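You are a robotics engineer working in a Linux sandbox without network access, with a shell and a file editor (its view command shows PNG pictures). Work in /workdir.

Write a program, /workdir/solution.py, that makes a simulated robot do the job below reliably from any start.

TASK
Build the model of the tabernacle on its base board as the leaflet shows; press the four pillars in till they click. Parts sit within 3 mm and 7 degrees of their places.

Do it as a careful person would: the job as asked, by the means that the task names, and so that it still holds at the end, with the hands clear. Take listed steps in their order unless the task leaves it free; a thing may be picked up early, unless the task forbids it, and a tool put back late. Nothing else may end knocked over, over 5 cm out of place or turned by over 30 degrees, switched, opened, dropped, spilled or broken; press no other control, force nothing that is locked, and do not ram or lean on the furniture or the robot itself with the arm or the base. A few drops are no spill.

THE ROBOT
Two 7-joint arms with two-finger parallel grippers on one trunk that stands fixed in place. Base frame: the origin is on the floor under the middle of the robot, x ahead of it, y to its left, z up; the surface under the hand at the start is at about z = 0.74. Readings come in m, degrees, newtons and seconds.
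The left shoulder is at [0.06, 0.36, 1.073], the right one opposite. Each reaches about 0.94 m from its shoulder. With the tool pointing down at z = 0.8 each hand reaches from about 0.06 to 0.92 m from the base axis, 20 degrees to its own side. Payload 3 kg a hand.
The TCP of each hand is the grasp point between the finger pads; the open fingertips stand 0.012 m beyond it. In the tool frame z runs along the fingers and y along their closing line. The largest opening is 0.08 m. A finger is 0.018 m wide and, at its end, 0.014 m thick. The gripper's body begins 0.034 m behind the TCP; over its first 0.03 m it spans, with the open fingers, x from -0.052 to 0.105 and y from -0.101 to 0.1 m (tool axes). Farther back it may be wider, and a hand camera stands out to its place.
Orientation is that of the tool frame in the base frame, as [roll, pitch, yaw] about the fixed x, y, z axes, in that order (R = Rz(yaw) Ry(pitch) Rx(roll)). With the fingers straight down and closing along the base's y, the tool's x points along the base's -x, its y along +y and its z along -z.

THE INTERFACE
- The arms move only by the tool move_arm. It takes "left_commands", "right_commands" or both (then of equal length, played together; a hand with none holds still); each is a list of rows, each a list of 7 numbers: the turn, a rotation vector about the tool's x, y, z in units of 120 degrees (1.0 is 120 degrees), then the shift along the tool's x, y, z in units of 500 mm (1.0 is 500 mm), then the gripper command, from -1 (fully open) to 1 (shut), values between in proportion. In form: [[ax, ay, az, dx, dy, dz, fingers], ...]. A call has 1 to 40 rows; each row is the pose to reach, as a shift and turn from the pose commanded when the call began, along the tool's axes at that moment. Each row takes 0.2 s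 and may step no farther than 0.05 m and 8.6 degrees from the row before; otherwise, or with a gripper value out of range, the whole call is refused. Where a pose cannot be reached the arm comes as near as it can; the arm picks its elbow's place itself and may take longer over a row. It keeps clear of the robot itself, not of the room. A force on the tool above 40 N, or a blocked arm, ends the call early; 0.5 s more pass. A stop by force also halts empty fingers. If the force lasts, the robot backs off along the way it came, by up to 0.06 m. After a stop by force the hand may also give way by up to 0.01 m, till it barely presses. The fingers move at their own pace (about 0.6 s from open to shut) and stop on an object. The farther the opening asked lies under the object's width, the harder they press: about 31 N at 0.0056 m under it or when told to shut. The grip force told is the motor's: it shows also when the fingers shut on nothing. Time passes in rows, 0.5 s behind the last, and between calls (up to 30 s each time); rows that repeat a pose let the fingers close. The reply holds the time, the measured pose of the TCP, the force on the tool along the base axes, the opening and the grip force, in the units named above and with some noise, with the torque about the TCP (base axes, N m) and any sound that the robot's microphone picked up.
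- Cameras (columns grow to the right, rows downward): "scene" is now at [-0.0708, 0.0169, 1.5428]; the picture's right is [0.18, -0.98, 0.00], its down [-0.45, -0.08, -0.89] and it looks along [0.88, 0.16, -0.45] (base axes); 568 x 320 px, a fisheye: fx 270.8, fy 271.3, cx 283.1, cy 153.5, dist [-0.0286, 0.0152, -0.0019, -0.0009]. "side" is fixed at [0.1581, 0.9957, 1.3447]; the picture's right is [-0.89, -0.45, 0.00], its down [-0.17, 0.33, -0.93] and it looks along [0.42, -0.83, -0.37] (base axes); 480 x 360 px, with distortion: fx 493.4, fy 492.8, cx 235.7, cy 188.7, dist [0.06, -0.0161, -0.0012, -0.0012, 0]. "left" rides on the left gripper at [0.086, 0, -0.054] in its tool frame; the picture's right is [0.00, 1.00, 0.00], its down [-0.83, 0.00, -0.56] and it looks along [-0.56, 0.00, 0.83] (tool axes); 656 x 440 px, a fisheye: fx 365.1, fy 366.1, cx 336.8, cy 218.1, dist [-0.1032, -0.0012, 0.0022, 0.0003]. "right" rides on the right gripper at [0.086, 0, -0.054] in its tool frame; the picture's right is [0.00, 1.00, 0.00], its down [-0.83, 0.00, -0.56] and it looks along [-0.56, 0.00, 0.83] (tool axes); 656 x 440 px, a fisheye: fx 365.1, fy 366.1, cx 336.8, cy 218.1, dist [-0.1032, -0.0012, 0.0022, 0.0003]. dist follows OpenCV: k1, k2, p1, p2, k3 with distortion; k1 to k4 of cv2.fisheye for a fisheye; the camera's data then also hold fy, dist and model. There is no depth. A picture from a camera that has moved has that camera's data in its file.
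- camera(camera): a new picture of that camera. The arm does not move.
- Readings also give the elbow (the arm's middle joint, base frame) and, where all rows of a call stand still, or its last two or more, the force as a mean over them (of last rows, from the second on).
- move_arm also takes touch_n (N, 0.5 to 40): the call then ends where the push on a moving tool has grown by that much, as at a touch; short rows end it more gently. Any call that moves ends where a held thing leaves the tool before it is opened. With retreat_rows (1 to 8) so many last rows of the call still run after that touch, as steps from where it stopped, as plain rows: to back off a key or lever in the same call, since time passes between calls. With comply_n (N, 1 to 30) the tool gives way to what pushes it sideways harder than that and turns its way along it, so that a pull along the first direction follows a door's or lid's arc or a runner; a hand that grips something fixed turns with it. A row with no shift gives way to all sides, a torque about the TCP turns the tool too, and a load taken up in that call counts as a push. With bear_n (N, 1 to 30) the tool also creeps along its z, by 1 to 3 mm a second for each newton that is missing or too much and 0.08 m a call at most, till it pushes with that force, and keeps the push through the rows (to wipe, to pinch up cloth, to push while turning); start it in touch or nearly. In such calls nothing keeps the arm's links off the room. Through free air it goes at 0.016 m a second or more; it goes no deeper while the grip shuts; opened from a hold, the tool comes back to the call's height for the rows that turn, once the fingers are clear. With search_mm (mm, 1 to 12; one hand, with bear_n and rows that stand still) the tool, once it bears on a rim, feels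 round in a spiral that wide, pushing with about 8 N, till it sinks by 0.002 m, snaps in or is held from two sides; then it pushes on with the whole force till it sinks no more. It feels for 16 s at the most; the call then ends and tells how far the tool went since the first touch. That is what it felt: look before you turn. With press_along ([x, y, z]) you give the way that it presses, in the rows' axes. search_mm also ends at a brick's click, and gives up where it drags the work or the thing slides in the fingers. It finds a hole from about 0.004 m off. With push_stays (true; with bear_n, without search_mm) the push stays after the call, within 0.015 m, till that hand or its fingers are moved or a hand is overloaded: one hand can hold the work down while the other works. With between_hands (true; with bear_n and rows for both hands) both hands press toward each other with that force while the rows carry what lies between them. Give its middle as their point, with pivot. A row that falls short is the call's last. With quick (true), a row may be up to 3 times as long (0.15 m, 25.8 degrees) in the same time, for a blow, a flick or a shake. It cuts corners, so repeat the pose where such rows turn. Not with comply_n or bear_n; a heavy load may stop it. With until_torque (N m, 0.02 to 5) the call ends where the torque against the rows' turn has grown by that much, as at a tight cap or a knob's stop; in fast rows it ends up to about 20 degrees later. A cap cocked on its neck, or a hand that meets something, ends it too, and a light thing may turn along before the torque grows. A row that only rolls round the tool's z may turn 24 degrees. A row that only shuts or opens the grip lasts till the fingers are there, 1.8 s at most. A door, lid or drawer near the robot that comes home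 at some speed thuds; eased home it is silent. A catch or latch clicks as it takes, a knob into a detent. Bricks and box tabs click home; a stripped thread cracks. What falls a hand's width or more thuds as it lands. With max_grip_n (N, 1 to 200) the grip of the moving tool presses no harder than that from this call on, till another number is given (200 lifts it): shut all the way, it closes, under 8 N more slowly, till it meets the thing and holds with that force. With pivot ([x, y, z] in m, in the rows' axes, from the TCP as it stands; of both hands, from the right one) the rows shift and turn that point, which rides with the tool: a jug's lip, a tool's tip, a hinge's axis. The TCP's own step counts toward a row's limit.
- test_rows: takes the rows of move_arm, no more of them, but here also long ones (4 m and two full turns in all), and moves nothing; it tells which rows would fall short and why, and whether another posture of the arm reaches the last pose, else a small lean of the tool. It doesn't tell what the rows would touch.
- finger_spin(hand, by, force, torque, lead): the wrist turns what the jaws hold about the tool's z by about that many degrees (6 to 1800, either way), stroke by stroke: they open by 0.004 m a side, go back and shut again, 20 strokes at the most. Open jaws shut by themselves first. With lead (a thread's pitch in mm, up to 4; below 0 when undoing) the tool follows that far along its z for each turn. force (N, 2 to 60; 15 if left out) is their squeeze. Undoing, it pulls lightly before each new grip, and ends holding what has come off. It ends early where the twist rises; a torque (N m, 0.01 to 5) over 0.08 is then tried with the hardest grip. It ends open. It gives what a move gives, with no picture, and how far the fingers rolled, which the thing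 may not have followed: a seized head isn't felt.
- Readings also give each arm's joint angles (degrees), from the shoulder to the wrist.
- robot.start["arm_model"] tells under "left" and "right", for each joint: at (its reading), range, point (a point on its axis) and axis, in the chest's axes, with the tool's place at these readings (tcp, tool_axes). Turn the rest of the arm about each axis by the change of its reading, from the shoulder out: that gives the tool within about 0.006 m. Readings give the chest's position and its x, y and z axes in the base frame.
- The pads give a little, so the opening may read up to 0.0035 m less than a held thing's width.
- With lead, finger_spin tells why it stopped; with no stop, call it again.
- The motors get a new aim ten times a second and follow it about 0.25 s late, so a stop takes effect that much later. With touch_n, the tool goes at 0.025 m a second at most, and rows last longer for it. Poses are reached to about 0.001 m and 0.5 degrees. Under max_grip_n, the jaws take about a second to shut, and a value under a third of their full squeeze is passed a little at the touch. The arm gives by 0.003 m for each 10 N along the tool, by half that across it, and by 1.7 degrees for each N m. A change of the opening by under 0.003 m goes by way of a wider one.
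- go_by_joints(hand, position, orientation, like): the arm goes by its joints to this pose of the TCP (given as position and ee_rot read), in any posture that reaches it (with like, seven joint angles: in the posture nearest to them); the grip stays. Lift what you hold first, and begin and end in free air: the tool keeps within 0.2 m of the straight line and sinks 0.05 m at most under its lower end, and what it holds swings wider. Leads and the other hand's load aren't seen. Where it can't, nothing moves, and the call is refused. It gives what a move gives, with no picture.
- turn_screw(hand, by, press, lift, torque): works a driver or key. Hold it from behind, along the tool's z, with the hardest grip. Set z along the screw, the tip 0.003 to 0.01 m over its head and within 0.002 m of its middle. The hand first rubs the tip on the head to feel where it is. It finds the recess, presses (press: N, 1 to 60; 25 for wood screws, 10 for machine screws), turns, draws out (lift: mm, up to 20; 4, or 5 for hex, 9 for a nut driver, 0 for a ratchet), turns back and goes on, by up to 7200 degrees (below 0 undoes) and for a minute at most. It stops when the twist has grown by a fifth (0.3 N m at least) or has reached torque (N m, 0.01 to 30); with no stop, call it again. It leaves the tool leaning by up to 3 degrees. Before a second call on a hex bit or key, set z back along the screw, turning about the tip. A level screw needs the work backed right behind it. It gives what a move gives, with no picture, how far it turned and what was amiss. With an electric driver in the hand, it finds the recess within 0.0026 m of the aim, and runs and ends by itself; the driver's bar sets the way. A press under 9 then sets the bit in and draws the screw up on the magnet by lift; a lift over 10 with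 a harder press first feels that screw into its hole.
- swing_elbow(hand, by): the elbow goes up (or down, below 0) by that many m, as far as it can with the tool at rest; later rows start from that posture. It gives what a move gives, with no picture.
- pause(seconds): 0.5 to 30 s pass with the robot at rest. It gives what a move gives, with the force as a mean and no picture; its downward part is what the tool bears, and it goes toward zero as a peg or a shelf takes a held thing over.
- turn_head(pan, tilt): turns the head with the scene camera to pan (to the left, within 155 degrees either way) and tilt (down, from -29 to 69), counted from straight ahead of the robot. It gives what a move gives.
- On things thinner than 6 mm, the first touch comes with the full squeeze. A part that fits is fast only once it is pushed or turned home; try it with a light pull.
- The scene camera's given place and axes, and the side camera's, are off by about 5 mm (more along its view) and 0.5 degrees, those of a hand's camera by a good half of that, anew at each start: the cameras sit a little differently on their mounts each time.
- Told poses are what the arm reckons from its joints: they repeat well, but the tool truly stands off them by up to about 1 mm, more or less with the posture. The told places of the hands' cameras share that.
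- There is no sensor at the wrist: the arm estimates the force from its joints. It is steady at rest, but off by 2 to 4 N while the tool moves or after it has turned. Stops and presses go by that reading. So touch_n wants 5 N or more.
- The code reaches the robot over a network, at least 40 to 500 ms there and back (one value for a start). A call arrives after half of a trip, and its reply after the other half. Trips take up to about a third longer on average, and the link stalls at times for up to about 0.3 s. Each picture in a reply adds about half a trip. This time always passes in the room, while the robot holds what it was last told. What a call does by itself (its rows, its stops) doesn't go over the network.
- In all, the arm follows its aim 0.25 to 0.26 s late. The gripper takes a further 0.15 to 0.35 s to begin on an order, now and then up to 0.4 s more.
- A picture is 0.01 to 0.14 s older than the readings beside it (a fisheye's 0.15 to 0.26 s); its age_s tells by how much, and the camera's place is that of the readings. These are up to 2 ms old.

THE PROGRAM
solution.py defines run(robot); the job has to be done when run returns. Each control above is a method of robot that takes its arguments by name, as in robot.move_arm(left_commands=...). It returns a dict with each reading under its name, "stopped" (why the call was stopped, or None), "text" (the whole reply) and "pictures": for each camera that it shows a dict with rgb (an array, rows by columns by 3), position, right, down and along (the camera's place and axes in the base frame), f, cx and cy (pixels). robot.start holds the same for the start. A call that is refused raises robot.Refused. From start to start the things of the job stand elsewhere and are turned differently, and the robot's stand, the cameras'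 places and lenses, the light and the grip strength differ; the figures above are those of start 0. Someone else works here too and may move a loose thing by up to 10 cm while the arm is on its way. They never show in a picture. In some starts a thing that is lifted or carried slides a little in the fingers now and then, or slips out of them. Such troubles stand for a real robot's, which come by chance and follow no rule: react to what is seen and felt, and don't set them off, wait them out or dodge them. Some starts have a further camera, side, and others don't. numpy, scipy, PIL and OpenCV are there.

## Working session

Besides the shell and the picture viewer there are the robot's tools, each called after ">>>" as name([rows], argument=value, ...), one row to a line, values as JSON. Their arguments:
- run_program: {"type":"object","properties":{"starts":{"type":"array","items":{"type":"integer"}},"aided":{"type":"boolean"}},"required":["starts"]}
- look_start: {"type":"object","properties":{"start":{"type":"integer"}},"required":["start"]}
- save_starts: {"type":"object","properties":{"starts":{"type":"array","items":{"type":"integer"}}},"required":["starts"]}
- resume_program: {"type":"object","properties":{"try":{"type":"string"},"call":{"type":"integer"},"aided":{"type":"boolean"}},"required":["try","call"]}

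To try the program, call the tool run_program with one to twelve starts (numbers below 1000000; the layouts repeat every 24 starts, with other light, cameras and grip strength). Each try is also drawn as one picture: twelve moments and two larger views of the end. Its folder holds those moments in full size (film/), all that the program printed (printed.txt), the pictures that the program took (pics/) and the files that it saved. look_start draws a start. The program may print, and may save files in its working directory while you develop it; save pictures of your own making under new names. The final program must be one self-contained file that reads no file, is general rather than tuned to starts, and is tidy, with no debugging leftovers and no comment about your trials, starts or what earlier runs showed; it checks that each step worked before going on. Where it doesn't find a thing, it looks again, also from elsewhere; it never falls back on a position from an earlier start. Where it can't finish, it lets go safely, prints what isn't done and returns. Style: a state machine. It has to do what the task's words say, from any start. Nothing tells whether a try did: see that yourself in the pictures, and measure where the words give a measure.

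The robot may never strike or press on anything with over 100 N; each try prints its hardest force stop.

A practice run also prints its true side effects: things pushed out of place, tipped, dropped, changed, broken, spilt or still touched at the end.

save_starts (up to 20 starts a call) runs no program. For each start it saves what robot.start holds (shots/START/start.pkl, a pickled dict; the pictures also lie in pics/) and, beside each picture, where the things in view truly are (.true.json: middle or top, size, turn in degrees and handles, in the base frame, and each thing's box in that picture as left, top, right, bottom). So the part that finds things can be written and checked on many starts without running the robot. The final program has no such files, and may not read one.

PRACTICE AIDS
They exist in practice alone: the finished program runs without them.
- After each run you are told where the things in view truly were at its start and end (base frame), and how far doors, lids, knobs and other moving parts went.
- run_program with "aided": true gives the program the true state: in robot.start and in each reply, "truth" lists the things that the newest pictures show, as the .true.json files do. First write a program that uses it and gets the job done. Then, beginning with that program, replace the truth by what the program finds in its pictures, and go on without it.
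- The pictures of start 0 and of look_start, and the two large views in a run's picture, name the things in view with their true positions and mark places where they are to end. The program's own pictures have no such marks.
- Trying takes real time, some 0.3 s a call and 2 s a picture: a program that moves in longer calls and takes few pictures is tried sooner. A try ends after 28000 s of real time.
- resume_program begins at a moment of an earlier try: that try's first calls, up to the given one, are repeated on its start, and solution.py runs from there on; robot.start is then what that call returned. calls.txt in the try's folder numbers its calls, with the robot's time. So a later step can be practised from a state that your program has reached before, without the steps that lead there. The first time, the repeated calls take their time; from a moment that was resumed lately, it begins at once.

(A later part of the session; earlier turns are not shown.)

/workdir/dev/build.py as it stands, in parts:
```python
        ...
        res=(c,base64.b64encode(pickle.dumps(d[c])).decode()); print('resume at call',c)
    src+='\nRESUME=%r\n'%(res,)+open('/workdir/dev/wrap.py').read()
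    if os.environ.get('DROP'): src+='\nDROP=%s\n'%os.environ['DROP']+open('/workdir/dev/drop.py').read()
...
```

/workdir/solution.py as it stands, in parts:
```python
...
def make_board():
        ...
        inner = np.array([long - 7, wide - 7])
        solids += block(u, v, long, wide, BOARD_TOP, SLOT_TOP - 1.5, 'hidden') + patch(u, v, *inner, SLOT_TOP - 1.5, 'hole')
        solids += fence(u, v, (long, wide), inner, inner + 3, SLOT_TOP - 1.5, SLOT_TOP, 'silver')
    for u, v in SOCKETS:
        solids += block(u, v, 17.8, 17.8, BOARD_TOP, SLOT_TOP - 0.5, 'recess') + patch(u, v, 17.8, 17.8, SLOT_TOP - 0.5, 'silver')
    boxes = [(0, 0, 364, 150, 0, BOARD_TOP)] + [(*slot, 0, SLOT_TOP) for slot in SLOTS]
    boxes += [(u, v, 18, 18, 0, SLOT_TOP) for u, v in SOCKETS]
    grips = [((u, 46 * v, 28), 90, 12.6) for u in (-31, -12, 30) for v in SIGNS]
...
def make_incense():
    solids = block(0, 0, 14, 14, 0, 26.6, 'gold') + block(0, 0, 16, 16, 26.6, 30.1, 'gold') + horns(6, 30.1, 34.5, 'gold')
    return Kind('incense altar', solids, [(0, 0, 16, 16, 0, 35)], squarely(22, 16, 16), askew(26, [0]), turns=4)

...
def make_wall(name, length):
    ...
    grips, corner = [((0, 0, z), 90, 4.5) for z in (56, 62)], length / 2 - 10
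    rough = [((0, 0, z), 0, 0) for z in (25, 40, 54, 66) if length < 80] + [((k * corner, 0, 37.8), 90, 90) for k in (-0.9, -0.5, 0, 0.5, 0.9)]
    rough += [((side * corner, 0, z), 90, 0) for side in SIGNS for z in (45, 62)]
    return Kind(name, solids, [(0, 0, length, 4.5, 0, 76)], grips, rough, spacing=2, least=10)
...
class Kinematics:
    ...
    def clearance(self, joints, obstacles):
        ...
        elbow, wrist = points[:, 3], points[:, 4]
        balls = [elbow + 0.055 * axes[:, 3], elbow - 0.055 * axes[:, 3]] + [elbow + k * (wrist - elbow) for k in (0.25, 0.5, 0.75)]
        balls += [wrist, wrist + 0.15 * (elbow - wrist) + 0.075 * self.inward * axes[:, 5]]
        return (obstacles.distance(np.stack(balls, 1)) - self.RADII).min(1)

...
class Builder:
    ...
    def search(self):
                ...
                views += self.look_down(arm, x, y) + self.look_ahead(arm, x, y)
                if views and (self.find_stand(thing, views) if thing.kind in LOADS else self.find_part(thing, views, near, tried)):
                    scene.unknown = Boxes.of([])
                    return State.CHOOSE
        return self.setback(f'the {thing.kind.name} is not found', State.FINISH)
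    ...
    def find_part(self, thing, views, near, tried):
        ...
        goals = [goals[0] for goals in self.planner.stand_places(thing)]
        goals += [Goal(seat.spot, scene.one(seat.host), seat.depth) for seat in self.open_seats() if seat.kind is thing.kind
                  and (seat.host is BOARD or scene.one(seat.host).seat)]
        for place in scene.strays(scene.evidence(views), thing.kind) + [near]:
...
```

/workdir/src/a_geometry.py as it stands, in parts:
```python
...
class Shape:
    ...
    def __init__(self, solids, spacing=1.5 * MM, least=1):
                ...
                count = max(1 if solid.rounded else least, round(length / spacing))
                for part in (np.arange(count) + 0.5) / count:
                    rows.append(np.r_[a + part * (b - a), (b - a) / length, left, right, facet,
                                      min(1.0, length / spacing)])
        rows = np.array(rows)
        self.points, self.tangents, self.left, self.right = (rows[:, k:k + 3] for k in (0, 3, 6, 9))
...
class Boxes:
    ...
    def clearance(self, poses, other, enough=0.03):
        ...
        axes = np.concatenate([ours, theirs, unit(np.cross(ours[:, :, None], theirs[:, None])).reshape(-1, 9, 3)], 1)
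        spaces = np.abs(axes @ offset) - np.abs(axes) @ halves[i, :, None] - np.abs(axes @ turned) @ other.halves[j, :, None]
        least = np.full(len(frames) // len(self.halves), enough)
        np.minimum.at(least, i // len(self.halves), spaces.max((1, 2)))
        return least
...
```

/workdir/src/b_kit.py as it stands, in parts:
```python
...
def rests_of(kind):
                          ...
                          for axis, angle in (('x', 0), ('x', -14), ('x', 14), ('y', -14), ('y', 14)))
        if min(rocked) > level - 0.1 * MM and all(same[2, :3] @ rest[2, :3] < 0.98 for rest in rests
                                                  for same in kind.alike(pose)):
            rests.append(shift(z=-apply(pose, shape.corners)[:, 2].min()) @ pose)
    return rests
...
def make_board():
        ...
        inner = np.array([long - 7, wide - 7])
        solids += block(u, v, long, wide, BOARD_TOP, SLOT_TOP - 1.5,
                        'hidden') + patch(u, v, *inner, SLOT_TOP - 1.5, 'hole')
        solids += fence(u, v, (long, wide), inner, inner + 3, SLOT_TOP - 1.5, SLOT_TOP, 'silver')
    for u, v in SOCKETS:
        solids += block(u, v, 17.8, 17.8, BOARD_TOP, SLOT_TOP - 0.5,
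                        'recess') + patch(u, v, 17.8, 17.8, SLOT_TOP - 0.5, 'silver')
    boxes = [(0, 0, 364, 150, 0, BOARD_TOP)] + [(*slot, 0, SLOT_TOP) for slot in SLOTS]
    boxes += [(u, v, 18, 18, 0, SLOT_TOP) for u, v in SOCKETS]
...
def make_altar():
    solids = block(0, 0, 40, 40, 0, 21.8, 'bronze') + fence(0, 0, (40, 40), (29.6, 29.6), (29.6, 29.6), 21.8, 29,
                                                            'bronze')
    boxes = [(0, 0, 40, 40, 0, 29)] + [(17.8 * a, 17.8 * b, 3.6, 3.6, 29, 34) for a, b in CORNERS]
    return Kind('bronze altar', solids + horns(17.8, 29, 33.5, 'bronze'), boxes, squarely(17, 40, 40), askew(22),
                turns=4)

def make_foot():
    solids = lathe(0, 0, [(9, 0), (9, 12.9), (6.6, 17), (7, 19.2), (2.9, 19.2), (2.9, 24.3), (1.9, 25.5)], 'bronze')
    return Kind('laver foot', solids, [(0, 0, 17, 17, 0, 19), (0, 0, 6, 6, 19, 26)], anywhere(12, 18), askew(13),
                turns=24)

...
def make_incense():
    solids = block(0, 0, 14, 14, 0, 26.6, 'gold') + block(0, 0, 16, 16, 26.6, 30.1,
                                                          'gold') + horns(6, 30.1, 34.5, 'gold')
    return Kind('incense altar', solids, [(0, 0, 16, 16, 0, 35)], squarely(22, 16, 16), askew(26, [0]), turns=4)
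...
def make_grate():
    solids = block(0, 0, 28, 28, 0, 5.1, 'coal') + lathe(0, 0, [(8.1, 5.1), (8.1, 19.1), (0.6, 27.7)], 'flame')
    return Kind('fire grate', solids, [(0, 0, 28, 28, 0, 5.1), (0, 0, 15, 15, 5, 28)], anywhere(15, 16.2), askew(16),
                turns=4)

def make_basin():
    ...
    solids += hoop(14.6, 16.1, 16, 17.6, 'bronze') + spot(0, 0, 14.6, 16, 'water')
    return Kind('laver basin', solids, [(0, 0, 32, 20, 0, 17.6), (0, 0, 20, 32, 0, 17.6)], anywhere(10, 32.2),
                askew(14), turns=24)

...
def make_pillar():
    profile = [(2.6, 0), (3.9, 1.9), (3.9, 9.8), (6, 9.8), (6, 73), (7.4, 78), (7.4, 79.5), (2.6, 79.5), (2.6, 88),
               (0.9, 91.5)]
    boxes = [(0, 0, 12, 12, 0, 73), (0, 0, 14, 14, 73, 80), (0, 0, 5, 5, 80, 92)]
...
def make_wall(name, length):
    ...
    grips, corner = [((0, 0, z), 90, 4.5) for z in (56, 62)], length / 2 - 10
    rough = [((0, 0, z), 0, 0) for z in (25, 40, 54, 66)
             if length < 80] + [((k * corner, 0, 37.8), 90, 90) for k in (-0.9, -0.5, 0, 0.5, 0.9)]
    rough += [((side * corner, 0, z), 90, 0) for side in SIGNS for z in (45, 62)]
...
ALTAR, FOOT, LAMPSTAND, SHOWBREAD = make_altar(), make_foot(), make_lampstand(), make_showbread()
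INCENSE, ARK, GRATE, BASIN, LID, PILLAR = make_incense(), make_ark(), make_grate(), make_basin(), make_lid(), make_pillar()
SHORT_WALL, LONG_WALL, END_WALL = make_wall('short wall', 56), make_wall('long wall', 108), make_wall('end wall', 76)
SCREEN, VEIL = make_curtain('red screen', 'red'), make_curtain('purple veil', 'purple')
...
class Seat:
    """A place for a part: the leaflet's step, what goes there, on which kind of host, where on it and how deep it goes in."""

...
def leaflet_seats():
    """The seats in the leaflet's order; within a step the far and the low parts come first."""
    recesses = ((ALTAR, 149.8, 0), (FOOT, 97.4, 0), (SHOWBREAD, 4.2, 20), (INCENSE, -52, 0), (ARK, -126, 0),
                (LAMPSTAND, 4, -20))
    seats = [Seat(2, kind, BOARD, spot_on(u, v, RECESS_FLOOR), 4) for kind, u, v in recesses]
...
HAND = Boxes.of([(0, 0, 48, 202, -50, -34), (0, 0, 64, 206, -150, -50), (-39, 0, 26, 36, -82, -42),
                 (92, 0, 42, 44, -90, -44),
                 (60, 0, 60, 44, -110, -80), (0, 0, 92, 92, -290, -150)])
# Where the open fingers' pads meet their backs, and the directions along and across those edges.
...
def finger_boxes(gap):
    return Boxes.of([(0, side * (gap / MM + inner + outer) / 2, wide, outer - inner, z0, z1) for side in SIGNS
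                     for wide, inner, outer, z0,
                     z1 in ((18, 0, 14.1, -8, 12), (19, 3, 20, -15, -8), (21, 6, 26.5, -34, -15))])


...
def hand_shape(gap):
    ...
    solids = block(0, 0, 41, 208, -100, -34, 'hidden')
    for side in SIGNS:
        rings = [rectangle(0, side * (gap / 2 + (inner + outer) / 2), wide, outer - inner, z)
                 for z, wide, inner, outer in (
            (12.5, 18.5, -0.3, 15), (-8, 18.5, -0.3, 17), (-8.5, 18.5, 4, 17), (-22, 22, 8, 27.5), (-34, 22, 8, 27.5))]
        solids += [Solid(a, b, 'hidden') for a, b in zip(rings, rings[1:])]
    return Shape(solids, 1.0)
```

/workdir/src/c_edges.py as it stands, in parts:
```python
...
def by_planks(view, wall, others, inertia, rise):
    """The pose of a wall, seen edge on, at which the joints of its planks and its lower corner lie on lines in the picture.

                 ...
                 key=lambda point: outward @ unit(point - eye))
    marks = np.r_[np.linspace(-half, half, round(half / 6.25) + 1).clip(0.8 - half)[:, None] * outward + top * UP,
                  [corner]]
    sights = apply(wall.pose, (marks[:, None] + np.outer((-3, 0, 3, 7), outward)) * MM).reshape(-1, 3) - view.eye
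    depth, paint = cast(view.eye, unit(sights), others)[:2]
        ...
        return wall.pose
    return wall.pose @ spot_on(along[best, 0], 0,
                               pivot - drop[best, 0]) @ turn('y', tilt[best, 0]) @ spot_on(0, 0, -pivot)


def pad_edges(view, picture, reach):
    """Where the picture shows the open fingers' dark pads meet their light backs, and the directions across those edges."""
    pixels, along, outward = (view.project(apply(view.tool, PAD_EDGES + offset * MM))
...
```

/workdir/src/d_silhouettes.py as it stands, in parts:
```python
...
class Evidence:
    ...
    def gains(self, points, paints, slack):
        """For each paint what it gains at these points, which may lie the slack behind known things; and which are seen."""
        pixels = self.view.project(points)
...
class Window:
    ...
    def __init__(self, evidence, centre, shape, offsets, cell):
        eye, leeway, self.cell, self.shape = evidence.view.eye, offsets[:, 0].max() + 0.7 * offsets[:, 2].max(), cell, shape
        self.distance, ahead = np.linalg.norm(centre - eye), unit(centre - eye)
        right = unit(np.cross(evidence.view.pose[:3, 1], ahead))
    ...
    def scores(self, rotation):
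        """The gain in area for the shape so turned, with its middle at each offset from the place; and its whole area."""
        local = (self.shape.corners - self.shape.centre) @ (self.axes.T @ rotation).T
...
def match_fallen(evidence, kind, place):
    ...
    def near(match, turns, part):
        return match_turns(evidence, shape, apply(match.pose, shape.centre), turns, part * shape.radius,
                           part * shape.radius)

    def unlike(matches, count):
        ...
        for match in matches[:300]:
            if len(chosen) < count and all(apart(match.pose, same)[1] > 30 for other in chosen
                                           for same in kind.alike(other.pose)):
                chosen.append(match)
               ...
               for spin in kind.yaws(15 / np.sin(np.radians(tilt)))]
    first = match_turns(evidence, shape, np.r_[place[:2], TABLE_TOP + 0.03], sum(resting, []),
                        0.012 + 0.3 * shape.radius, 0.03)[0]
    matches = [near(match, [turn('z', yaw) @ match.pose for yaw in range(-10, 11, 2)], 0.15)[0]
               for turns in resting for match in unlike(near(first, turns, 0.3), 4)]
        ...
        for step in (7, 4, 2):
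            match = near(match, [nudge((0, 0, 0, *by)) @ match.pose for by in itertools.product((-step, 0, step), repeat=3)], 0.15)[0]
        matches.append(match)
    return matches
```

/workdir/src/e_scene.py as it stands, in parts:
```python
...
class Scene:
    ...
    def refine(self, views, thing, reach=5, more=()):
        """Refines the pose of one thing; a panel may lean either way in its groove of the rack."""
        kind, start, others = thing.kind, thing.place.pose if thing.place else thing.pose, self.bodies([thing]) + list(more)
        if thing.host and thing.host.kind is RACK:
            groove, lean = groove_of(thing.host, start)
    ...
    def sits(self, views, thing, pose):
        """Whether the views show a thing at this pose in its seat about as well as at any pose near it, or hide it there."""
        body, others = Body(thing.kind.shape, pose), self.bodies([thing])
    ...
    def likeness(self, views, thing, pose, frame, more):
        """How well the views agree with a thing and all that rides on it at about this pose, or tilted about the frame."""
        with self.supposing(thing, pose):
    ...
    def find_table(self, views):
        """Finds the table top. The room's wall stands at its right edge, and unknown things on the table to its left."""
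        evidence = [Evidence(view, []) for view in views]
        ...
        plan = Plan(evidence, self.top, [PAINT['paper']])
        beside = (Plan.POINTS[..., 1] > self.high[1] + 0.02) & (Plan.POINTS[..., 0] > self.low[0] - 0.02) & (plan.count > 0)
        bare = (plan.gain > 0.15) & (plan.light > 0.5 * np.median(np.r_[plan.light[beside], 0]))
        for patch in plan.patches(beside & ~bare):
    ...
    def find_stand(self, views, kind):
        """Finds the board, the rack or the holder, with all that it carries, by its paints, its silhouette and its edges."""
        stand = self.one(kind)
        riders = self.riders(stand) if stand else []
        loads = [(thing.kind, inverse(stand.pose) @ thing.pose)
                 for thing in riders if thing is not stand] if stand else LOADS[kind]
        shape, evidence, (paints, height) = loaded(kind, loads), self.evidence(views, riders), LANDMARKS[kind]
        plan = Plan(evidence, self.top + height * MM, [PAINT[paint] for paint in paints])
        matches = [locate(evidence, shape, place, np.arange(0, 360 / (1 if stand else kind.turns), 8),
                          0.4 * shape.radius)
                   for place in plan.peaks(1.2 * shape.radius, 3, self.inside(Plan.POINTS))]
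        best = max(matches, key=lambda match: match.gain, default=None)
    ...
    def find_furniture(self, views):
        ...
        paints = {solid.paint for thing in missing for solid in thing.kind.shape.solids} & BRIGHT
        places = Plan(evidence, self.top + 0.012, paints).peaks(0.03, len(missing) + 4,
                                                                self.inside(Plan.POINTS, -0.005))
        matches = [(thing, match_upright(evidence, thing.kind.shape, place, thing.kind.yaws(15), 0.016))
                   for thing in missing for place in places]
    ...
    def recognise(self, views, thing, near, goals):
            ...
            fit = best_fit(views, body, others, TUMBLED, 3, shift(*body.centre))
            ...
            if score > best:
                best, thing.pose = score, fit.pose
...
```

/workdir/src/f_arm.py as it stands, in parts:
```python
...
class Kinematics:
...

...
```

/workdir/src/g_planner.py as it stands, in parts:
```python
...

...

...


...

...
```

```bash
cd /workdir; cat > /tmp/e2.py <<'EOF'
import sys; sys.path.insert(0,'/workdir/dev')
from ed import sub
# a
sub('a',"""                for part in (np.arange(count) + 0.5) / count:
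                    rows.append(np.r_[a + part * (b - a), (b - a) / length, left, right, facet,
                                      min(1.0, length / spacing)])
""","""                share = min(1.0, length / spacing)
                for part in (np.arange(count) + 0.5) / count:
                    rows.append(np.r_[a + part * (b - a), (b - a) / length, left, right, facet, share])
""")
sub('a',"""        spaces = np.abs(axes @ offset) - np.abs(axes) @ halves[i, :, None] - np.abs(axes @ turned) @ other.halves[j, :, None]
""","""        spaces = np.abs(axes @ offset) - np.abs(axes) @ halves[i, :, None]
        spaces -= np.abs(axes @ turned) @ other.halves[j, :, None]
""")
# b
sub('b',"""        if min(rocked) > level - 0.1 * MM and all(same[2, :3] @ rest[2, :3] < 0.98 for rest in rests
                                                  for same in kind.alike(pose)):
""","""        firm = min(rocked) > level - 0.1 * MM
        if firm and all(same[2, :3] @ rest[2, :3] < 0.98 for rest in rests for same in kind.alike(pose)):
""")
sub('b',"""        solids += block(u, v, long, wide, BOARD_TOP, SLOT_TOP - 1.5,
                        'hidden') + patch(u, v, *inner, SLOT_TOP - 1.5, 'hole')
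""","""        solids += block(u, v, long, wide, BOARD_TOP, SLOT_TOP - 1.5, 'hidden')
        solids += patch(u, v, *inner, SLOT_TOP - 1.5, 'hole')
""")
sub('b',"""        solids += block(u, v, 17.8, 17.8, BOARD_TOP, SLOT_TOP - 0.5,
                        'recess') + patch(u, v, 17.8, 17.8, SLOT_TOP - 0.5, 'silver')
""","""        solids += block(u, v, 17.8, 17.8, BOARD_TOP, SLOT_TOP - 0.5, 'recess')
        solids += patch(u, v, 17.8, 17.8, SLOT_TOP - 0.5, 'silver')
""")
sub('b',"""    solids = block(0, 0, 40, 40, 0, 21.8, 'bronze') + fence(0, 0, (40, 40), (29.6, 29.6), (29.6, 29.6), 21.8, 29,
                                                            'bronze')
""","""    solids = block(0, 0, 40, 40, 0, 21.8, 'bronze')
    solids += fence(0, 0, (40, 40), (29.6, 29.6), (29.6, 29.6), 21.8, 29, 'bronze') + horns(17.8, 29, 33.5, 'bronze')
""")
sub('b',"""solids + horns(17.8, 29, 33.5, 'bronze'), boxes, squarely(17, 40, 40), askew(22),
                turns=4)""","""solids, boxes, squarely(17, 40, 40), askew(22), turns=4)""")
sub('b',"""    return Kind('laver foot', solids, [(0, 0, 17, 17, 0, 19), (0, 0, 6, 6, 19, 26)], anywhere(12, 18), askew(13),
                turns=24)""","""    boxes = [(0, 0, 17, 17, 0, 19), (0, 0, 6, 6, 19, 26)]
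    return Kind('laver foot', solids, boxes, anywhere(12, 18), askew(13), turns=24)""")
sub('b',"""block(0, 0, 16, 16, 26.6, 30.1,
                                                          'gold') + horns(6, 30.1, 34.5, 'gold')""","""block(0, 0, 16, 16, 26.6, 30.1, 'gold')
    solids += horns(6, 30.1, 34.5, 'gold')""")
sub('b',"""    return Kind('fire grate', solids, [(0, 0, 28, 28, 0, 5.1), (0, 0, 15, 15, 5, 28)], anywhere(15, 16.2), askew(16),
                turns=4)""","""    boxes = [(0, 0, 28, 28, 0, 5.1), (0, 0, 15, 15, 5, 28)]
    return Kind('fire grate', solids, boxes, anywhere(15, 16.2), askew(16), turns=4)""")
sub('b',"""    return Kind('laver basin', solids, [(0, 0, 32, 20, 0, 17.6), (0, 0, 20, 32, 0, 17.6)], anywhere(10, 32.2),
                askew(14), turns=24)""","""    boxes = [(0, 0, 32, 20, 0, 17.6), (0, 0, 20, 32, 0, 17.6)]
    return Kind('laver basin', solids, boxes, anywhere(10, 32.2), askew(14), turns=24)""")
sub('b',"""(6, 9.8), (6, 73), (7.4, 78), (7.4, 79.5), (2.6, 79.5), (2.6, 88),
               (0.9, 91.5)]""","""(6, 9.8), (6, 73),
               (7.4, 78), (7.4, 79.5), (2.6, 79.5), (2.6, 88), (0.9, 91.5)]""")
sub('b',"""for z in (25, 40, 54, 66)
             if length < 80] + [((k""","""for z in (25, 40, 54, 66) if length < 80]
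    rough += [((k""")
sub('b',"""INCENSE, ARK, GRATE, BASIN, LID, PILLAR = make_incense(), make_ark(), make_grate(), make_basin(), make_lid(), make_pillar()
""","""INCENSE, ARK, GRATE, BASIN, LID = make_incense(), make_ark(), make_grate(), make_basin(), make_lid()
PILLAR = make_pillar()
""")
sub('b',"A place for a part: the leaflet's step, what goes there, on which kind of host, where on it and how deep it goes in.","A place for a part: the leaflet's step, what goes there, on which kind of host, where on it and how deep.")
sub('b',"""(SHOWBREAD, 4.2, 20), (INCENSE, -52, 0), (ARK, -126, 0),
                (LAMPSTAND, 4, -20))""","""(SHOWBREAD, 4.2, 20),
                (INCENSE, -52, 0), (ARK, -126, 0), (LAMPSTAND, 4, -20))""")
sub('b',"""                 (92, 0, 42, 44, -90, -44),
                 (60, 0""","""                 (92, 0, 42, 44, -90, -44), (60, 0""")
sub('b',"""    return Boxes.of([(0, side * (gap / MM + inner + outer) / 2, wide, outer - inner, z0, z1) for side in SIGNS
                     for wide, inner, outer, z0,
                     z1 in ((18, 0, 14.1, -8, 12), (19, 3, 20, -15, -8), (21, 6, 26.5, -34, -15))])
""","""    pieces = ((18, 0, 14.1, -8, 12), (19, 3, 20, -15, -8), (21, 6, 26.5, -34, -15))
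    return Boxes.of([(0, side * (gap / MM + inner + outer) / 2, wide, outer - inner, z0, z1)
                     for side in SIGNS for wide, inner, outer, z0, z1 in pieces])
""")
sub('b',"""    for side in SIGNS:
        rings = [rectangle(0, side * (gap / 2 + (inner + outer) / 2), wide, outer - inner, z)
                 for z, wide, inner, outer in (
            (12.5, 18.5, -0.3, 15), (-8, 18.5, -0.3, 17), (-8.5, 18.5, 4, 17), (-22, 22, 8, 27.5), (-34, 22, 8, 27.5))]
""","""    cuts = ((12.5, 18.5, -0.3, 15), (-8, 18.5, -0.3, 17), (-8.5, 18.5, 4, 17), (-22, 22, 8, 27.5), (-34, 22, 8, 27.5))
    for side in SIGNS:
        rings = [rectangle(0, side * (gap / 2 + (inner + outer) / 2), wide, outer - inner, z)
                 for z, wide, inner, outer in cuts]
""")
# c
sub('c',"The pose of a wall, seen edge on, at which the joints of its planks and its lower corner lie on lines in the picture.","The pose of a wall, seen edge on, at which its planks' joints and its lower corner lie on lines in the picture.")
sub('c',"""    marks = np.r_[np.linspace(-half, half, round(half / 6.25) + 1).clip(0.8 - half)[:, None] * outward + top * UP,
                  [corner]]
""","""    joints = np.linspace(-half, half, round(half / 6.25) + 1).clip(0.8 - half)
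    marks = np.r_[joints[:, None] * outward + top * UP, [corner]]
""")
sub('c',"""    return wall.pose @ spot_on(along[best, 0], 0,
                               pivot - drop[best, 0]) @ turn('y', tilt[best, 0]) @ spot_on(0, 0, -pivot)
""","""    moved = wall.pose @ spot_on(along[best, 0], 0, pivot - drop[best, 0])
    return moved @ turn('y', tilt[best, 0]) @ spot_on(0, 0, -pivot)
""")
sub('c',"Where the picture shows the open fingers' dark pads meet their light backs, and the directions across those edges.","Where the picture shows the open fingers' dark pads meet their light backs, and the directions across there.")
# d
sub('d',"For each paint what it gains at these points, which may lie the slack behind known things; and which are seen.","What each paint gains at these points, which may lie the slack behind known things; and which are seen.")
sub('d',"""        eye, leeway, self.cell, self.shape = evidence.view.eye, offsets[:, 0].max() + 0.7 * offsets[:, 2].max(), cell, shape
""","""        self.cell, self.shape = cell, shape
        eye, leeway = evidence.view.eye, offsets[:, 0].max() + 0.7 * offsets[:, 2].max()
""")
sub('d',"The gain in area for the shape so turned, with its middle at each offset from the place; and its whole area.","The gain in area for the shape so turned, with its middle at each offset from the place; and its area.")
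sub('d',"""        return match_turns(evidence, shape, apply(match.pose, shape.centre), turns, part * shape.radius,
                           part * shape.radius)
""","""        leeway = part * shape.radius
        return match_turns(evidence, shape, apply(match.pose, shape.centre), turns, leeway, leeway)
""")
sub('d',"""all(apart(match.pose, same)[1] > 30 for other in chosen
                                           for same in""","""all(apart(match.pose, same)[1] > 30
                                           for other in chosen for same in""")
sub('d',"""    first = match_turns(evidence, shape, np.r_[place[:2], TABLE_TOP + 0.03], sum(resting, []),
                        0.012 + 0.3 * shape.radius, 0.03)[0]
""","""    centre = np.r_[place[:2], TABLE_TOP + 0.03]
    first = match_turns(evidence, shape, centre, sum(resting, []), 0.012 + 0.3 * shape.radius, 0.03)[0]
""")
sub('d',"""            match = near(match, [nudge((0, 0, 0, *by)) @ match.pose for by in itertools.product((-step, 0, step), repeat=3)], 0.15)[0]
""","""            turns = [nudge((0, 0, 0, *by)) @ match.pose for by in itertools.product((-step, 0, step), repeat=3)]
            match = near(match, turns, 0.15)[0]
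""")
# e
sub('e',"""        kind, start, others = thing.kind, thing.place.pose if thing.place else thing.pose, self.bodies([thing]) + list(more)
""","""        kind, start = thing.kind, thing.place.pose if thing.place else thing.pose
        others = self.bodies([thing]) + list(more)
""")
sub('e',"Whether the views show a thing at this pose in its seat about as well as at any pose near it, or hide it there.","Whether the views show a thing at this pose in its seat about as well as at any near it, or hide it there.")
sub('e',"How well the views agree with a thing and all that rides on it at about this pose, or tilted about the frame.","How well the views agree with a thing and its riders at about this pose, or tilted about the frame.")
sub('e',"Finds the table top. The room's wall stands at its right edge, and unknown things on the table to its left.","Finds the table top. The room's wall stands at its right edge, and unknown things on a table to its left.")
sub('e',"""        beside = (Plan.POINTS[..., 1] > self.high[1] + 0.02) & (Plan.POINTS[..., 0] > self.low[0] - 0.02) & (plan.count > 0)
""","""        x, y = np.moveaxis(Plan.POINTS, -1, 0)
        beside = (y > self.high[1] + 0.02) & (x > self.low[0] - 0.02) & (plan.count > 0)
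""")
sub('e',"Finds the board, the rack or the holder, with all that it carries, by its paints, its silhouette and its edges.","Finds the board, the rack or the holder, with all that it carries, by its paints, silhouette and edges.")
sub('e',"""        riders = self.riders(stand) if stand else []
        loads = [(thing.kind, inverse(stand.pose) @ thing.pose)
                 for thing in riders if thing is not stand] if stand else LOADS[kind]
""","""        riders, loads = [], LOADS[kind]
        if stand:
            riders = self.riders(stand)
            loads = [(thing.kind, inverse(stand.pose) @ thing.pose) for thing in riders if thing is not stand]
""")
sub('e',"""        matches = [locate(evidence, shape, place, np.arange(0, 360 / (1 if stand else kind.turns), 8),
                          0.4 * shape.radius)
""","""        yaws = np.arange(0, 360 / (1 if stand else kind.turns), 8)
        matches = [locate(evidence, shape, place, yaws, 0.4 * shape.radius)
""")
sub('e',"""        places = Plan(evidence, self.top + 0.012, paints).peaks(0.03, len(missing) + 4,
                                                                self.inside(Plan.POINTS, -0.005))
""","""        plan = Plan(evidence, self.top + 0.012, paints)
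        places = plan.peaks(0.03, len(missing) + 4, self.inside(Plan.POINTS, -0.005))
""")
sub('e',"""            score = fit.quality * (match.gain / matches[0].gain) ** 0.5 + 0.07 * fit.pose[2, 2] + 0.04 * (lean_of(fit.pose) < 8)
""","""            score = fit.quality * (match.gain / matches[0].gain) ** 0.5
            score += 0.07 * fit.pose[2, 2] + 0.04 * (lean_of(fit.pose) < 8)
""")
# f
sub('f',"""        for point, axis, cross, angle in zip(self.points, self.axes, self.crosses,
                                             (joints - self.at).T[..., None, None]):
""","""        angles = (joints - self.at).T[..., None, None]
        for point, axis, cross, angle in zip(self.points, self.axes, self.crosses, angles):
""")
sub('f',"""            poses[:, :3, :3] = poses[:, :3, :3] @ (np.eye(3) + np.sin(angle) * cross + (1 - np.cos(angle)) * (cross @ cross))
""","""            rotation = np.eye(3) + np.sin(angle) * cross + (1 - np.cos(angle)) * (cross @ cross)
            poses[:, :3, :3] = poses[:, :3, :3] @ rotation
""")
sub('f',"""            steps = (slopes @ np.linalg.solve(slopes.transpose(0, 2, 1) @ slopes + 2e-4 * np.eye(6), errors[..., None]))[..., 0]
""","""            damped = slopes.transpose(0, 2, 1) @ slopes + 2e-4 * np.eye(6)
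            steps = (slopes @ np.linalg.solve(damped, errors[..., None]))[..., 0]
""")
sub('f',"""        balls = [elbow + 0.055 * axes[:, 3],
                 elbow - 0.055 * axes[:, 3]] + [elbow + k * (wrist - elbow) for k in (0.25, 0.5, 0.75)]
""","""        balls = [elbow + 0.055 * axes[:, 3], elbow - 0.055 * axes[:, 3]]
        balls += [elbow + k * (wrist - elbow) for k in (0.25, 0.5, 0.75)]
""")
sub('f',"""        cost = 0.3 * np.abs(joints[:, 4]) + 0.2 * np.abs(joints[:, 2]) + 15 * (0.08 - room).clip(0) + 3 * (0.15 - slack).clip(0)
""","""        cost = 0.3 * np.abs(joints[:, 4]) + 0.2 * np.abs(joints[:, 2])
        cost += 15 * (0.08 - room).clip(0) + 3 * (0.15 - slack).clip(0)
""")
sub('f',"While it holds a thing, width is that thing's width between the pads. Snaps and pops are added to the list of sounds.","While it holds a thing, width is that thing's width between the pads. Snaps and pops are added to the sounds.")
sub('f',"""        rows = [[*map(float, six[3:] / 120), *map(float, six[:3] / 0.5), 1 - 2 * self.opening / WIDEST]
                for six in sixes]
""","""        fingers = 1 - 2 * self.opening / WIDEST
        rows = [[*map(float, six[3:] / 120), *map(float, six[:3] / 0.5), fingers] for six in sixes]
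""")
sub('f',"One straight move toward the pose at a speed in m/s, eased unless it feels its way; says whether it ran to its end.","One straight move toward the pose at a speed in m/s, eased unless it feels its way; false if stopped.")
sub('f',"Goes straight to the pose. The arm stands in steps of 1 mm; it tries for the best one for a point of the tool.","Goes straight to the pose. The arm stands in steps of 1 mm; it tries for the best for a point of the tool.")
sub('f',"Goes straight toward the pose till it is there or something is firmly in the way; tells how far short it is.","Goes straight toward the pose till it is there or something is firmly in the way; tells what is left.")
sub('f',"""                                              orientation=angles.tolist(),
                                              like=""","""                                              orientation=angles.tolist(), like=""")
sub('f',"""        gains = balance_of(View(self.side, picture, self.pose, self.gap, self.mount,
                                1)) if len(self.balances) < 5 else None
        self.balances += [] if gains is None else [gains]
""","""        if len(self.balances) < 5:
            gains = balance_of(View(self.side, picture, self.pose, self.gap, self.mount, 1))
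            self.balances += [] if gains is None else [gains]
""")
# g
sub('g',"The tool's poses in a kind's frame whose pads hold it and that otherwise keep off it, with their widths and their costs.","The tool's poses in a kind's frame whose pads hold it and that otherwise keep off it; their widths and costs.")
sub('g',"""        near = [solid.corners for solid in kind.shape.solids
                if slope == 90 or solid.corners[:, 2].min() - 20 * MM < centre[2, 3] < solid.corners[:, 2].max() + 6 * MM]
""","""        near = [corners for corners in (solid.corners for solid in kind.shape.solids)
                if slope == 90 or corners[:, 2].min() - 20 * MM < centre[2, 3] < corners[:, 2].max() + 6 * MM]
""")
sub('g',"Where a thing is to go: a spot so deep in a host or else on the table, and the seat that it fills there, if any.","Where a thing is to go: a spot so deep in a host or else on the table, and the seat that it fills, if any.")
sub('g',"""        return lean_of(pose) < 12 and up < 0.6 * self.depth and max(across, along * (0.1 if self.host.kind is RACK else 1)) < 4 * MM
""","""        aside = max(across, along * (0.1 if self.host.kind is RACK else 1))
        return lean_of(pose) < 12 and up < 0.6 * self.depth and aside < 4 * MM
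""")
sub('g',"How an arm brings a thing to a goal: the tool's pose in the thing's frame, the width there and the opening before.","How an arm brings a thing to a goal: the tool's pose in the thing's frame, the width there, the opening before.")
sub('g',"""        lowest = picks[:, 2] @ (0, 0, FINGERTIP, 1) - 9 * MM * np.abs(picks[:, 2, 0]) - (widths / 2 + 0.018) * np.abs(picks[:, 2, 1])
""","""        lowest = picks[:, 2] @ (0, 0, FINGERTIP, 1) - 9 * MM * np.abs(picks[:, 2, 0])
        lowest -= (widths / 2 + 0.018) * np.abs(picks[:, 2, 1])
""")
sub('g',"""                          for slant in (0, 7, 15, 30, 40, 50, 60)
                          for yaw in range(0, 360, 15) for spin in""","""                          for slant in (0, 7, 15, 30, 40, 50, 60) for yaw in range(0, 360, 15)
                          for spin in""")
sub('g',"""        costs[:, some] += sum(hand_cost(poses[some], gaps[some], obstacles)
                              for poses in (tools, later)) if some.any() else 0
""","""        if not some.any():
            return None
        costs[:, some] += sum(hand_cost(poses[some], gaps[some], obstacles) for poses in (tools, later))
""")
sub('g',"A move that drags a part out of a tight place: to where it can be gripped, or else to where it has more room.","A move that drags a part out of a tight place: to where it can be gripped, or else has more room.")
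sub('g',"""            room = thing.boxes.clearance(np.array([shift(*part * way + 3 * MM * UP) for part in np.linspace(0, 1, 8)]),
                                         others)
            move = room.min() > min(0, room[0] - MM) and scene.inside(centre + way, 0.03) and self.fingertip_on(thing, way)
""","""            steps = np.array([shift(*part * way + 3 * MM * UP) for part in np.linspace(0, 1, 8)])
            room = thing.boxes.clearance(steps, others)
            free = room.min() > min(0, room[0] - MM) and scene.inside(centre + way, 0.03)
            move = free and self.fingertip_on(thing, way)
""")
sub('g',"The first move for pushing back the leaflet, once no part waits beside it, or the rack, once the model is built.","The first move for pushing back the leaflet, once no part waits beside it, or the rack, once none waits.")
sub('g',"""            if np.linalg.norm(way) > 0.02 and not (self.beside_leaflet(waiting, way[1])
                                                   if kind is LEAFLET else waiting):
""","""            needed = self.beside_leaflet(waiting, way[1]) if kind is LEAFLET else waiting
            if np.linalg.norm(way) > 0.02 and not needed:
""")
sub('g',"""        return next(filter(None, (self.set_upright(thing, stops) for stops in range(3) for thing in self.scene.fallen())), None)
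""","""        return first_of(self.set_upright(thing, stops) for stops in range(3) for thing in self.scene.fallen())
""")
sub('g',"return next(filter(None, (self.slide(stand, pose) for pose in poses)), None)","return first_of(self.slide(stand, pose) for pose in poses)")
sub('g',"""def plan_move(arms""","""def first_of(moves):
    return next(filter(None, moves), None)


def plan_move(arms""")
sub('h',"self.move = next(filter(None, moves), None) or self.planner.make_room()","self.move = first_of(moves) or self.planner.make_room()")
sub('h',"next(filter(None, map(self.planner.drag, stuck)), None)","first_of(map(self.planner.drag, stuck))")
sub('g',"For each way in which the thing can lie on the table or stand on end in the rack, the goals that turn it there.","For each way in which the thing can lie on the table or stand on end in the rack, the goals turning it.")
sub('g',"What it costs to fill the seat as things stand, and the first move for it; without one, how far from possible it is.","What it costs to fill the seat as things stand, and the first move for it; or how far from possible it is.")
sub('g',"""            move = cheapest([move] + [self.detour(thing, goals)
                                      for thing in parts if thing.kind in FURNITURE or thing.fallen])
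""","""            detours = [self.detour(thing, goals) for thing in parts if thing.kind in FURNITURE or thing.fallen]
            move = cheapest([move] + detours)
""")
sub('g',"""        grid = np.mgrid[scene.low[0] + 0.04:scene.low[0] + 0.3:0.015,
                        scene.low[1] + 0.12:scene.high[1] - 0.04:0.015].reshape(2, -1).T
""","""        (front, right), left = scene.low, scene.high[1]
        grid = np.mgrid[front + 0.04:front + 0.3:0.015, right + 0.12:left - 0.04:0.015].reshape(2, -1).T
""")
sub('g',"np.linalg.norm(grid - (scene.low[0] + 0.06, 0), axis=1)","np.linalg.norm(grid - (front + 0.06, 0), axis=1)")
sub('g',"For each place where the thing can stand for a while, in its stand if it has one, the goals that turn it there.","For each place where the thing can stand for a while, in its stand if it has one, the goals turning it.")
sub('g',"""            if 1.5 < abs(lean) < 8 and min(np.linalg.norm(panel.pose[:2, 3] - places,
                                                          axis=1)) < 0.05 and panel.detours < 4:
""","""            near = min(np.linalg.norm(panel.pose[:2, 3] - places, axis=1)) < 0.05
            if near and 1.5 < abs(lean) < 8 and panel.detours < 4:
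""")
sub('g',"""        fixed = [thing for thing in self.scene.present(self.scene.riders(stand))
                 if thing.host or thing.kind not in FURNITURE]
""","""        others = self.scene.present(self.scene.riders(stand))
        fixed = sum((thing.boxes for thing in others if thing.host or thing.kind not in FURNITURE), Boxes.of([]))
""")
sub('g',"""            room = [boxes.clearance(np.eye(4), sum((thing.boxes for thing in fixed), Boxes.of([])))[0]
                    for boxes in lane]
""","""            room = [boxes.clearance(np.eye(4), fixed)[0] for boxes in lane]
""")
sub('g',"""            if self.scene.inside(pose[:3, 3], 0.035) and all(apart(pose, other)[0] > 0.012
                                                             for other in poses + [stand.pose]):
""","""            new = all(apart(pose, other)[0] > 0.012 for other in poses + [stand.pose])
            if new and self.scene.inside(pose[:3, 3], 0.035):
""")
sub('g',"""        boxes, way = sum((thing.boxes for thing in self.scene.riders(stand)),
                         Boxes.of([])), pose[:3, 3] - stand.pose[:3, 3]
""","""        boxes = sum((thing.boxes for thing in self.scene.riders(stand)), Boxes.of([]))
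        way = pose[:3, 3] - stand.pose[:3, 3]
""")
sub('g',"""    The load is the boxes of what the hand holds, in the tool's frame. Near its ends the way may be as narrow as they are.""","""    The load is the boxes of what the hand holds, in the tool's frame. Near its ends the way may be as narrow as they.""")
sub('g',"""        clear = np.all(hand.clearance(tools, obstacles) > needed) and kinematics.clearance(joints, obstacles).min() > 0.008
        return [b] if clear else None
""","""        clear = np.all(hand.clearance(tools, obstacles) > needed)
        return [b] if clear and kinematics.clearance(joints, obstacles).min() > 0.008 else None
""")
# h
sub('h',"""        return self.look_from(arm, [viewpoint(np.array([x - back, y, TABLE_TOP]), 0.3, 90, 180) for back in (0, 0.03, 0.06, 0.1)])
""","""        points = [np.array([x - back, y, TABLE_TOP]) for back in (0, 0.03, 0.06, 0.1)]
        return self.look_from(arm, [viewpoint(point, 0.3, 90, 180) for point in points])
""")
sub('h',"""        boxes = finger_boxes(self.move.opening) + load if load else Boxes.of([(0, 0, 18, self.move.opening / MM, 0, 12)])
""","""        opening = self.move.opening
        boxes = finger_boxes(opening) + load if load else Boxes.of([(0, 0, 18, opening / MM, 0, 12)])
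""")
sub('h',"""                          (self.left, 0.29, left - 0.06),
                          (self.left""","""                          (self.left, 0.29, left - 0.06), (self.left""")
sub('h',"""        if not (scene.find_table(self.views) and scene.find_stand(self.views, BOARD)
                and scene.find_leaflet(self.views)):
""","""        views = self.views
        if not (scene.find_table(views) and scene.find_stand(views, BOARD) and scene.find_leaflet(views)):
""")
sub('h',"Looks for a thing that is not where it was thought to be: round that place, all over the table, and all over anew.","Looks for a thing that is not where it should be: round that place, all over the table, and all anew.")
sub('h',"""                if views and (self.find_stand(thing, views)
                              if thing.kind in LOADS else self.find_part(thing, views, near, tried)):
""","""                if views and (self.find_stand(thing, views) if thing.kind in LOADS
                              else self.find_part(thing, views, near, tried)):
""")
sub('h',"""        goals += [Goal(seat.spot, scene.one(seat.host), seat.depth)
                  for seat in self.open_seats() if seat.kind is thing.kind
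                  and (seat""","""        goals += [Goal(seat.spot, scene.one(seat.host), seat.depth) for seat in self.open_seats()
                  if seat.kind is thing.kind and (seat""")
sub('h',"""                scene.recognise((self.look_round(np.r_[place[:2], scene.top + 0.02]) + views[::-1])[:3], thing, place,
                                goals)
""","""                close = self.look_round(np.r_[place[:2], scene.top + 0.02])
                scene.recognise((close + views[::-1])[:3], thing, place, goals)
""")
sub('h',"""        return State.APPROACH if self.move else self.setback(f'no way is found to fit the {seats[0].kind.name}',
                                                             State.FINISH)
""","""        if not self.move:
            return self.setback(f'no way is found to fit the {seats[0].kind.name}', State.FINISH)
        return State.APPROACH
""")
sub('h',"""        (cost,), (opening,) = entry_cost((thing.pose @ move.grip)[None], np.array([move.width]),
                                         scene.obstacles([thing]))
""","""        tool = thing.pose @ move.grip
        (cost,), (opening,) = entry_cost(tool[None], np.array([move.width]), scene.obstacles([thing]))
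""")
sub('h',"""        arm.move(shift(*(arm.pose - tool)[2, 3] * rise) @ tool, 0.05,
                 None if move.opening > move.width + 6 * MM else np.zeros(3))
""","""        roomy = move.opening > move.width + 6 * MM
        arm.move(shift(*(arm.pose - tool)[2, 3] * rise) @ tool, 0.05, None if roomy else np.zeros(3))
""")
sub('h',"""        self.preparations = {step: kind for step, kind in self.preparations.items()
                             if kind is not stand.kind
                             or step > min([seat.step for seat in self.open_seats()], default=9)}
""","""        now = min([seat.step for seat in self.open_seats()], default=np.inf)
        self.preparations = {step: kind for step, kind in self.preparations.items()
                             if kind is not stand.kind or step > now}
""")
sub('h',"""        if host and not self.scene.confirm([view], host, reach,
                                           [Body(self.move.thing.kind.shape, view.tool @ self.held)]):
""","""        load = Body(self.move.thing.kind.shape, view.tool @ self.held)
        if host and not self.scene.confirm([view], host, reach, [load]):
""")
sub('h',"""            self.held = inverse(view.tool) @ by_planks(view, Body(kind.shape, view.tool @ self.held), others, inertia,
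                                                       sunk + 1.3)
""","""            wall = Body(kind.shape, view.tool @ self.held)
            self.held = inverse(view.tool) @ by_planks(view, wall, others, inertia, sunk + 1.3)
""")
sub('h',"""            moved = max(fits + [Fit([view], Body(kind.shape, pose), others, TWISTED, 1.8)],
                        key=lambda other: other.quality)
""","""            fits.append(Fit([view], Body(kind.shape, pose), others, TWISTED, 1.8))
            moved = max(fits, key=lambda other: other.quality)
""")
sub('h',"""        \"\"\"Feels the thing down. It has gone in if it is seen to be deep enough, or comes much deeper than at an earlier touch.

        If it has not, it is tried a little aside, and once right on the rim to learn the height of that.
""","""        \"\"\"Feels the thing down.

        It has gone in if it is seen to be deep enough, or comes much deeper than at an earlier touch. If it has not, it
        is tried a little aside, and once right on the rim to learn the height of that.
""")
sub('h',"""        arm.feel(shift(z=(depth - 2 * MM if hung else -4 * MM) - self.height()) @ arm.pose,
                 speed=0.009 if kind in WALLS else 0.012)
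""","""        lowest = depth - 2 * MM if hung else -4 * MM
        arm.feel(shift(z=lowest - self.height()) @ arm.pose, speed=0.009 if kind in WALLS else 0.012)
""")
sub('h',"Presses the pillars by their pins, from the last place of work on, till those that sprang out have clicked again.","Presses the pillars by their pins, from the last place of work on, till those that sprang out click again.")
sub('h',"""            x, y, _ = apply(board.pose, (u, 0, 0))
            views += self.look_from(self.right, [viewpoint(np.array([x, y, scene.top]), 0.26, elevation, 0) for elevation in (85, 75, 65)])
""","""            point = np.r_[apply(board.pose, (u, 0, 0))[:2], scene.top]
            views += self.look_from(self.right, [viewpoint(point, 0.26, elevation, 0) for elevation in (85, 75, 65)])
""")
EOF
python3 /tmp/e2.py && python3 dev/build.py && python3 dev/lint.py; awk 'length>120 {print FILENAME":"FNR":"length": "$0}' src/*.py; cat dev/dry.py | head -60
```

```text
long lines 0 lines 2635
import sys; sys.path.insert(0,'dev')
from lib import *
KINDS={k.name:k for k in (BOARD,RACK,HOLDER,LEAFLET,PILLAR)+FURNITURE+WALLS+CURTAINS}
class FakeRobot:
    def __init__(s,n): s.start=pickle.load(open('shots/%d/start.pkl'%n,'rb'))
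def load_scene(n):
    d=pickle.load(open('dev/scene%d.pkl'%n,'rb')); sc=Scene(); sc.low,sc.high=d['low'],d['high']; sc.room=Boxes(*d['room']); sc.unknown=Boxes.of([])
    for k,p,h in d['things']: sc.things.append(Thing(KINDS[k],p,sc.one(KINDS[h]) if h else None))
    r=FakeRobot(n); return sc,[Arm(r,'right',[]),Arm(r,'left',[])]
def slant(T): return np.degrees(np.arccos(-T[2,2].clip(-1,1)))
def short(k): return {FOOT:'foot',BASIN:'basin',LID:'lid',ALTAR:'altar',GRATE:'grate',BOARD:'BOARD',RACK:'RACK',HOLDER:'HOLDER',LEAFLET:'LEAF'}.get(k,k.name[:4].strip())
def enact(sc,m):
    t=m.thing
    if m.slides:
        d=(m.goal.pose-t.pose)[:3,3]; sc.move(t.root,shift(*d)@t.root.pose); return '[%s %.0f,%.0f]'%(short(t.root.kind),d[0]*1e3,d[1]*1e3)
    s='%s%.0f/%.0f'%(m.arm.side[0],slant(t.pose@m.grip),m.cost)
    t.pose,t.host,t.place=m.goal.pose,m.goal.host,m.goal if m.goal.seat else None
    if not t.seat: t.detours+=1; return '(%s %s)'%(short(t.kind),s)
    return s
def builder_of(sc,n=0):
    b=Builder(FakeRobot(n)); b.scene=sc; b.planner=Planner(sc,b.arms)
    for t in sc.things: t.home=t.pose if t.home is None else t.home
    return b
def play(b,most=60):
    out=''
    for k in range(most):
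        st=b.choose()
        if st is State.APPROACH and b.move.width is None:
            m=b.move; out+=' <drag %s %.0f,%.0f sl%.0f g%.0f>'%(short(m.thing.kind),m.way[0]*1e3,m.way[1]*1e3,slant(m.thing.pose@m.grip),m.opening*1e3); g,l=groove_of(b.scene.one(RACK),m.thing.pose); m.thing.pose=about(g,'x',-2*l)@m.thing.pose if m.thing.host else m.goal.pose; m.thing.detours+=1; continue
        if st is not State.APPROACH: break
        m=b.move; out+=' '+enact(b.scene,m)
        if m.slides:
            b.preparations={s:k for s,k in b.preparations.items() if k is not m.thing.root.kind or s>min([x.step for x in b.open_seats()],default=9)}
        elif m.goal.seat and m.thing.kind is PILLAR: b.sounds.append('snap')
    for k in PUSHED:
        r=b.scene.one(k)
        if apart(r.pose,r.home)[0]>0.03: out+=' NO:restore'+k.name
    return out+(' NO:'+str([short(s.kind) for s in b.open_seats()][:3]) if b.open_seats() else '')
if __name__=='__main__':
  for n in eval(sys.argv[1]):
    t0=time.time(); print('%2d'%n,play(builder_of(load_scene(n)[0],n)),'%.0fs'%(time.time()-t0),flush=True)
```

```bash
cd /workdir; export OMP_NUM_THREADS=1 OPENBLAS_NUM_THREADS=1; cat >> dev/lint.py <<'EOF'
import symtable,builtins
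top=symtable.symtable(src,'s','exec'); G={s.get_name() for s in top.get_symbols() if s.is_assigned() or s.is_imported() or s.is_namespace()}|set(dir(builtins))
def walk(tb):
    for s in tb.get_symbols():
        if s.is_global() and s.is_referenced() and s.get_name() not in G: print('undefined',tb.get_name(),s.get_name())
    for c in tb.get_children(): walk(c)
walk(top)
EOF
python3 dev/lint.py; head -12 dev/lib.py; cat dev/t56.py; (python3 dev/dry.py "[7,11]" > /tmp/d1.txt 2>&1 &) ; python3 dev/dry.py "[3,20]"; sleep 20; cat /tmp/d1.txt; ls dev
```

```text
long lines 0 lines 2635
import glob,pickle,os,time
_root=os.path.dirname(os.path.dirname(os.path.abspath(__file__)))
for _f in sorted(glob.glob(_root+'/src/*.py')): exec(compile(open(_f).read(),_f,'exec'))
np.set_printoptions(precision=3, suppress=True, linewidth=200)
def pose_of(p,R):
    T=np.eye(4); T[:3,:3]=R; T[:3,3]=p; return T
def view_of(s,mount=np.eye(4),bal=1): return View(s["side"],s["pic"],pose_of(s["p"],s["R"]),s.get("gap",0.08),mount,bal)
def draw(view,outs,poses,sc=2.5,crop=None,gain=1.2):
    im=np.clip(view.rgb*gain,0,255).astype(np.uint8)[...,::-1]
    x0,y0=0,0
    if crop is not None:
        x0,y0,x1,y1=crop; im=cv2.copyMakeBorder(im,300,300,300,300,0)[y0+300:y1+300,x0+300:x1+300]
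# replan from the end state of a run
import sys; sys.path.insert(0,'dev')
from dry import *
for r,c in eval(sys.argv[1]):
    ck=pickle.load(open('runs/'+r+'/dump.pkl','rb'))['ckpt']; k=min(k for k in ck if k>=c); sc=scene_of(ck[k]); b=builder_of(sc,0)
    for th in sc.things:
        if th.place: th.place.seat=[s for s in b.seats if s.kind is th.kind and np.allclose(s.spot,th.place.seat.spot)][0]
    b.sounds+=['snap']*sum(x.seat is not None for x in sc.all(PILLAR)); b.preparations={}
    print([(t.kind.name,round(groove_of(t.host,t.pose)[1],1)) for t in sc.riders(sc.one(RACK))[1:]])
    t0=time.time(); print(r,k,play(b,int(sys.argv[2])),'%.0fs'%(time.time()-t0),flush=True)
 3  r0/1 r0/1 r10/1 r15/1 l25/4 r0/0 r5/2 [HOLDER -39,-14] r5/0 r20/2 [BOARD -42,0] r15/1 r5/0 r0/0 r0/0 [RACK -52,-0] l20/4 r20/3 l0/0 l0/0 l5/1 l30/8 l10/0 [RACK 52,0] 65s
20  r20/4 r0/0 [HOLDER 37,19] r25/2 r0/0 r0/0 r5/0 r5/2 r10/4 [HOLDER -35,23] r10/0 [BOARD -42,0] r5/0 r0/0 r0/0 r0/0 r0/1 r0/1 l0/1 l0/1 l0/0 l20/4 l0/0 40s
base.py
build.py
cal15.pkl
colstat.py
colstat2.py
colstat3.py
corner1.pkl
corner2.pkl
crop.py
drop.py
dry.py
dry2.py
e1.py
e10.py
e11.py
e12.py
e13.py
e14.py
e15.py
e2.py
e3.py
e4.py
e5.py
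e6.py
e7.py
e8.py
e9.py
ed.py
ends.py
fitboard.py
fitleaf.py
fitpart.py
fitpil.py
handview.py
kin.py
lg.py
lib.py
lint.py
maps.py
models0.py
mounts.pkl
p1.py
p2.py
p3.py
p4.py
p5.py
pics.py
scene0.pkl
scene1.pkl
scene10.pkl
scene11.pkl
scene12.pkl
scene13.pkl
scene14.pkl
scene15.pkl
scene16.pkl
scene17.pkl
scene18.pkl
scene19.pkl
scene2.pkl
scene20.pkl
scene21.pkl
scene22.pkl
scene23.pkl
scene3.pkl
scene4.pkl
scene5.pkl
scene6.pkl
scene7.pkl
scene8.pkl
scene9.pkl
sheet.py
sheet2.py
show.py
sol_032.py
sol_034.py
sol_040.py
sum.py
t1.py
t10.py
t11.py
t12.py
t13.py
t14.py
t15.py
t16.py
t17.py
t18.py
t19.py
t2.py
t20.py
t21.py
t22.py
t23.py
t24.py
t25.py
t25b.py
t26.py
t27.py
t28.py
t29.py
t3.py
t30.py
t31.py
t32.py
t33.py
t34.py
t35.py
t36.py
t37.py
t38.py
t39.py
t4.py
t40.py
t41.py
t42.py
t43.py
t44.py
t45.py
t46.py
t47.py
t48.py
t49.py
t5.py
t50.py
t51.py
t52.py
t53.py
t54.py
t55.py
t56.py
t6.py
t7.py
t8.py
t9.py
truth.py
walls0.pkl
walls1.pkl
wrap.py
x1.py
x10.py
x11.py
x12.py
x13.py
x14.py
x15.py
x2.py
x3.py
x4.py
x5.py
x5b.py
x6.py
x7.py
x8.py
x9.py
x_drag.py
```

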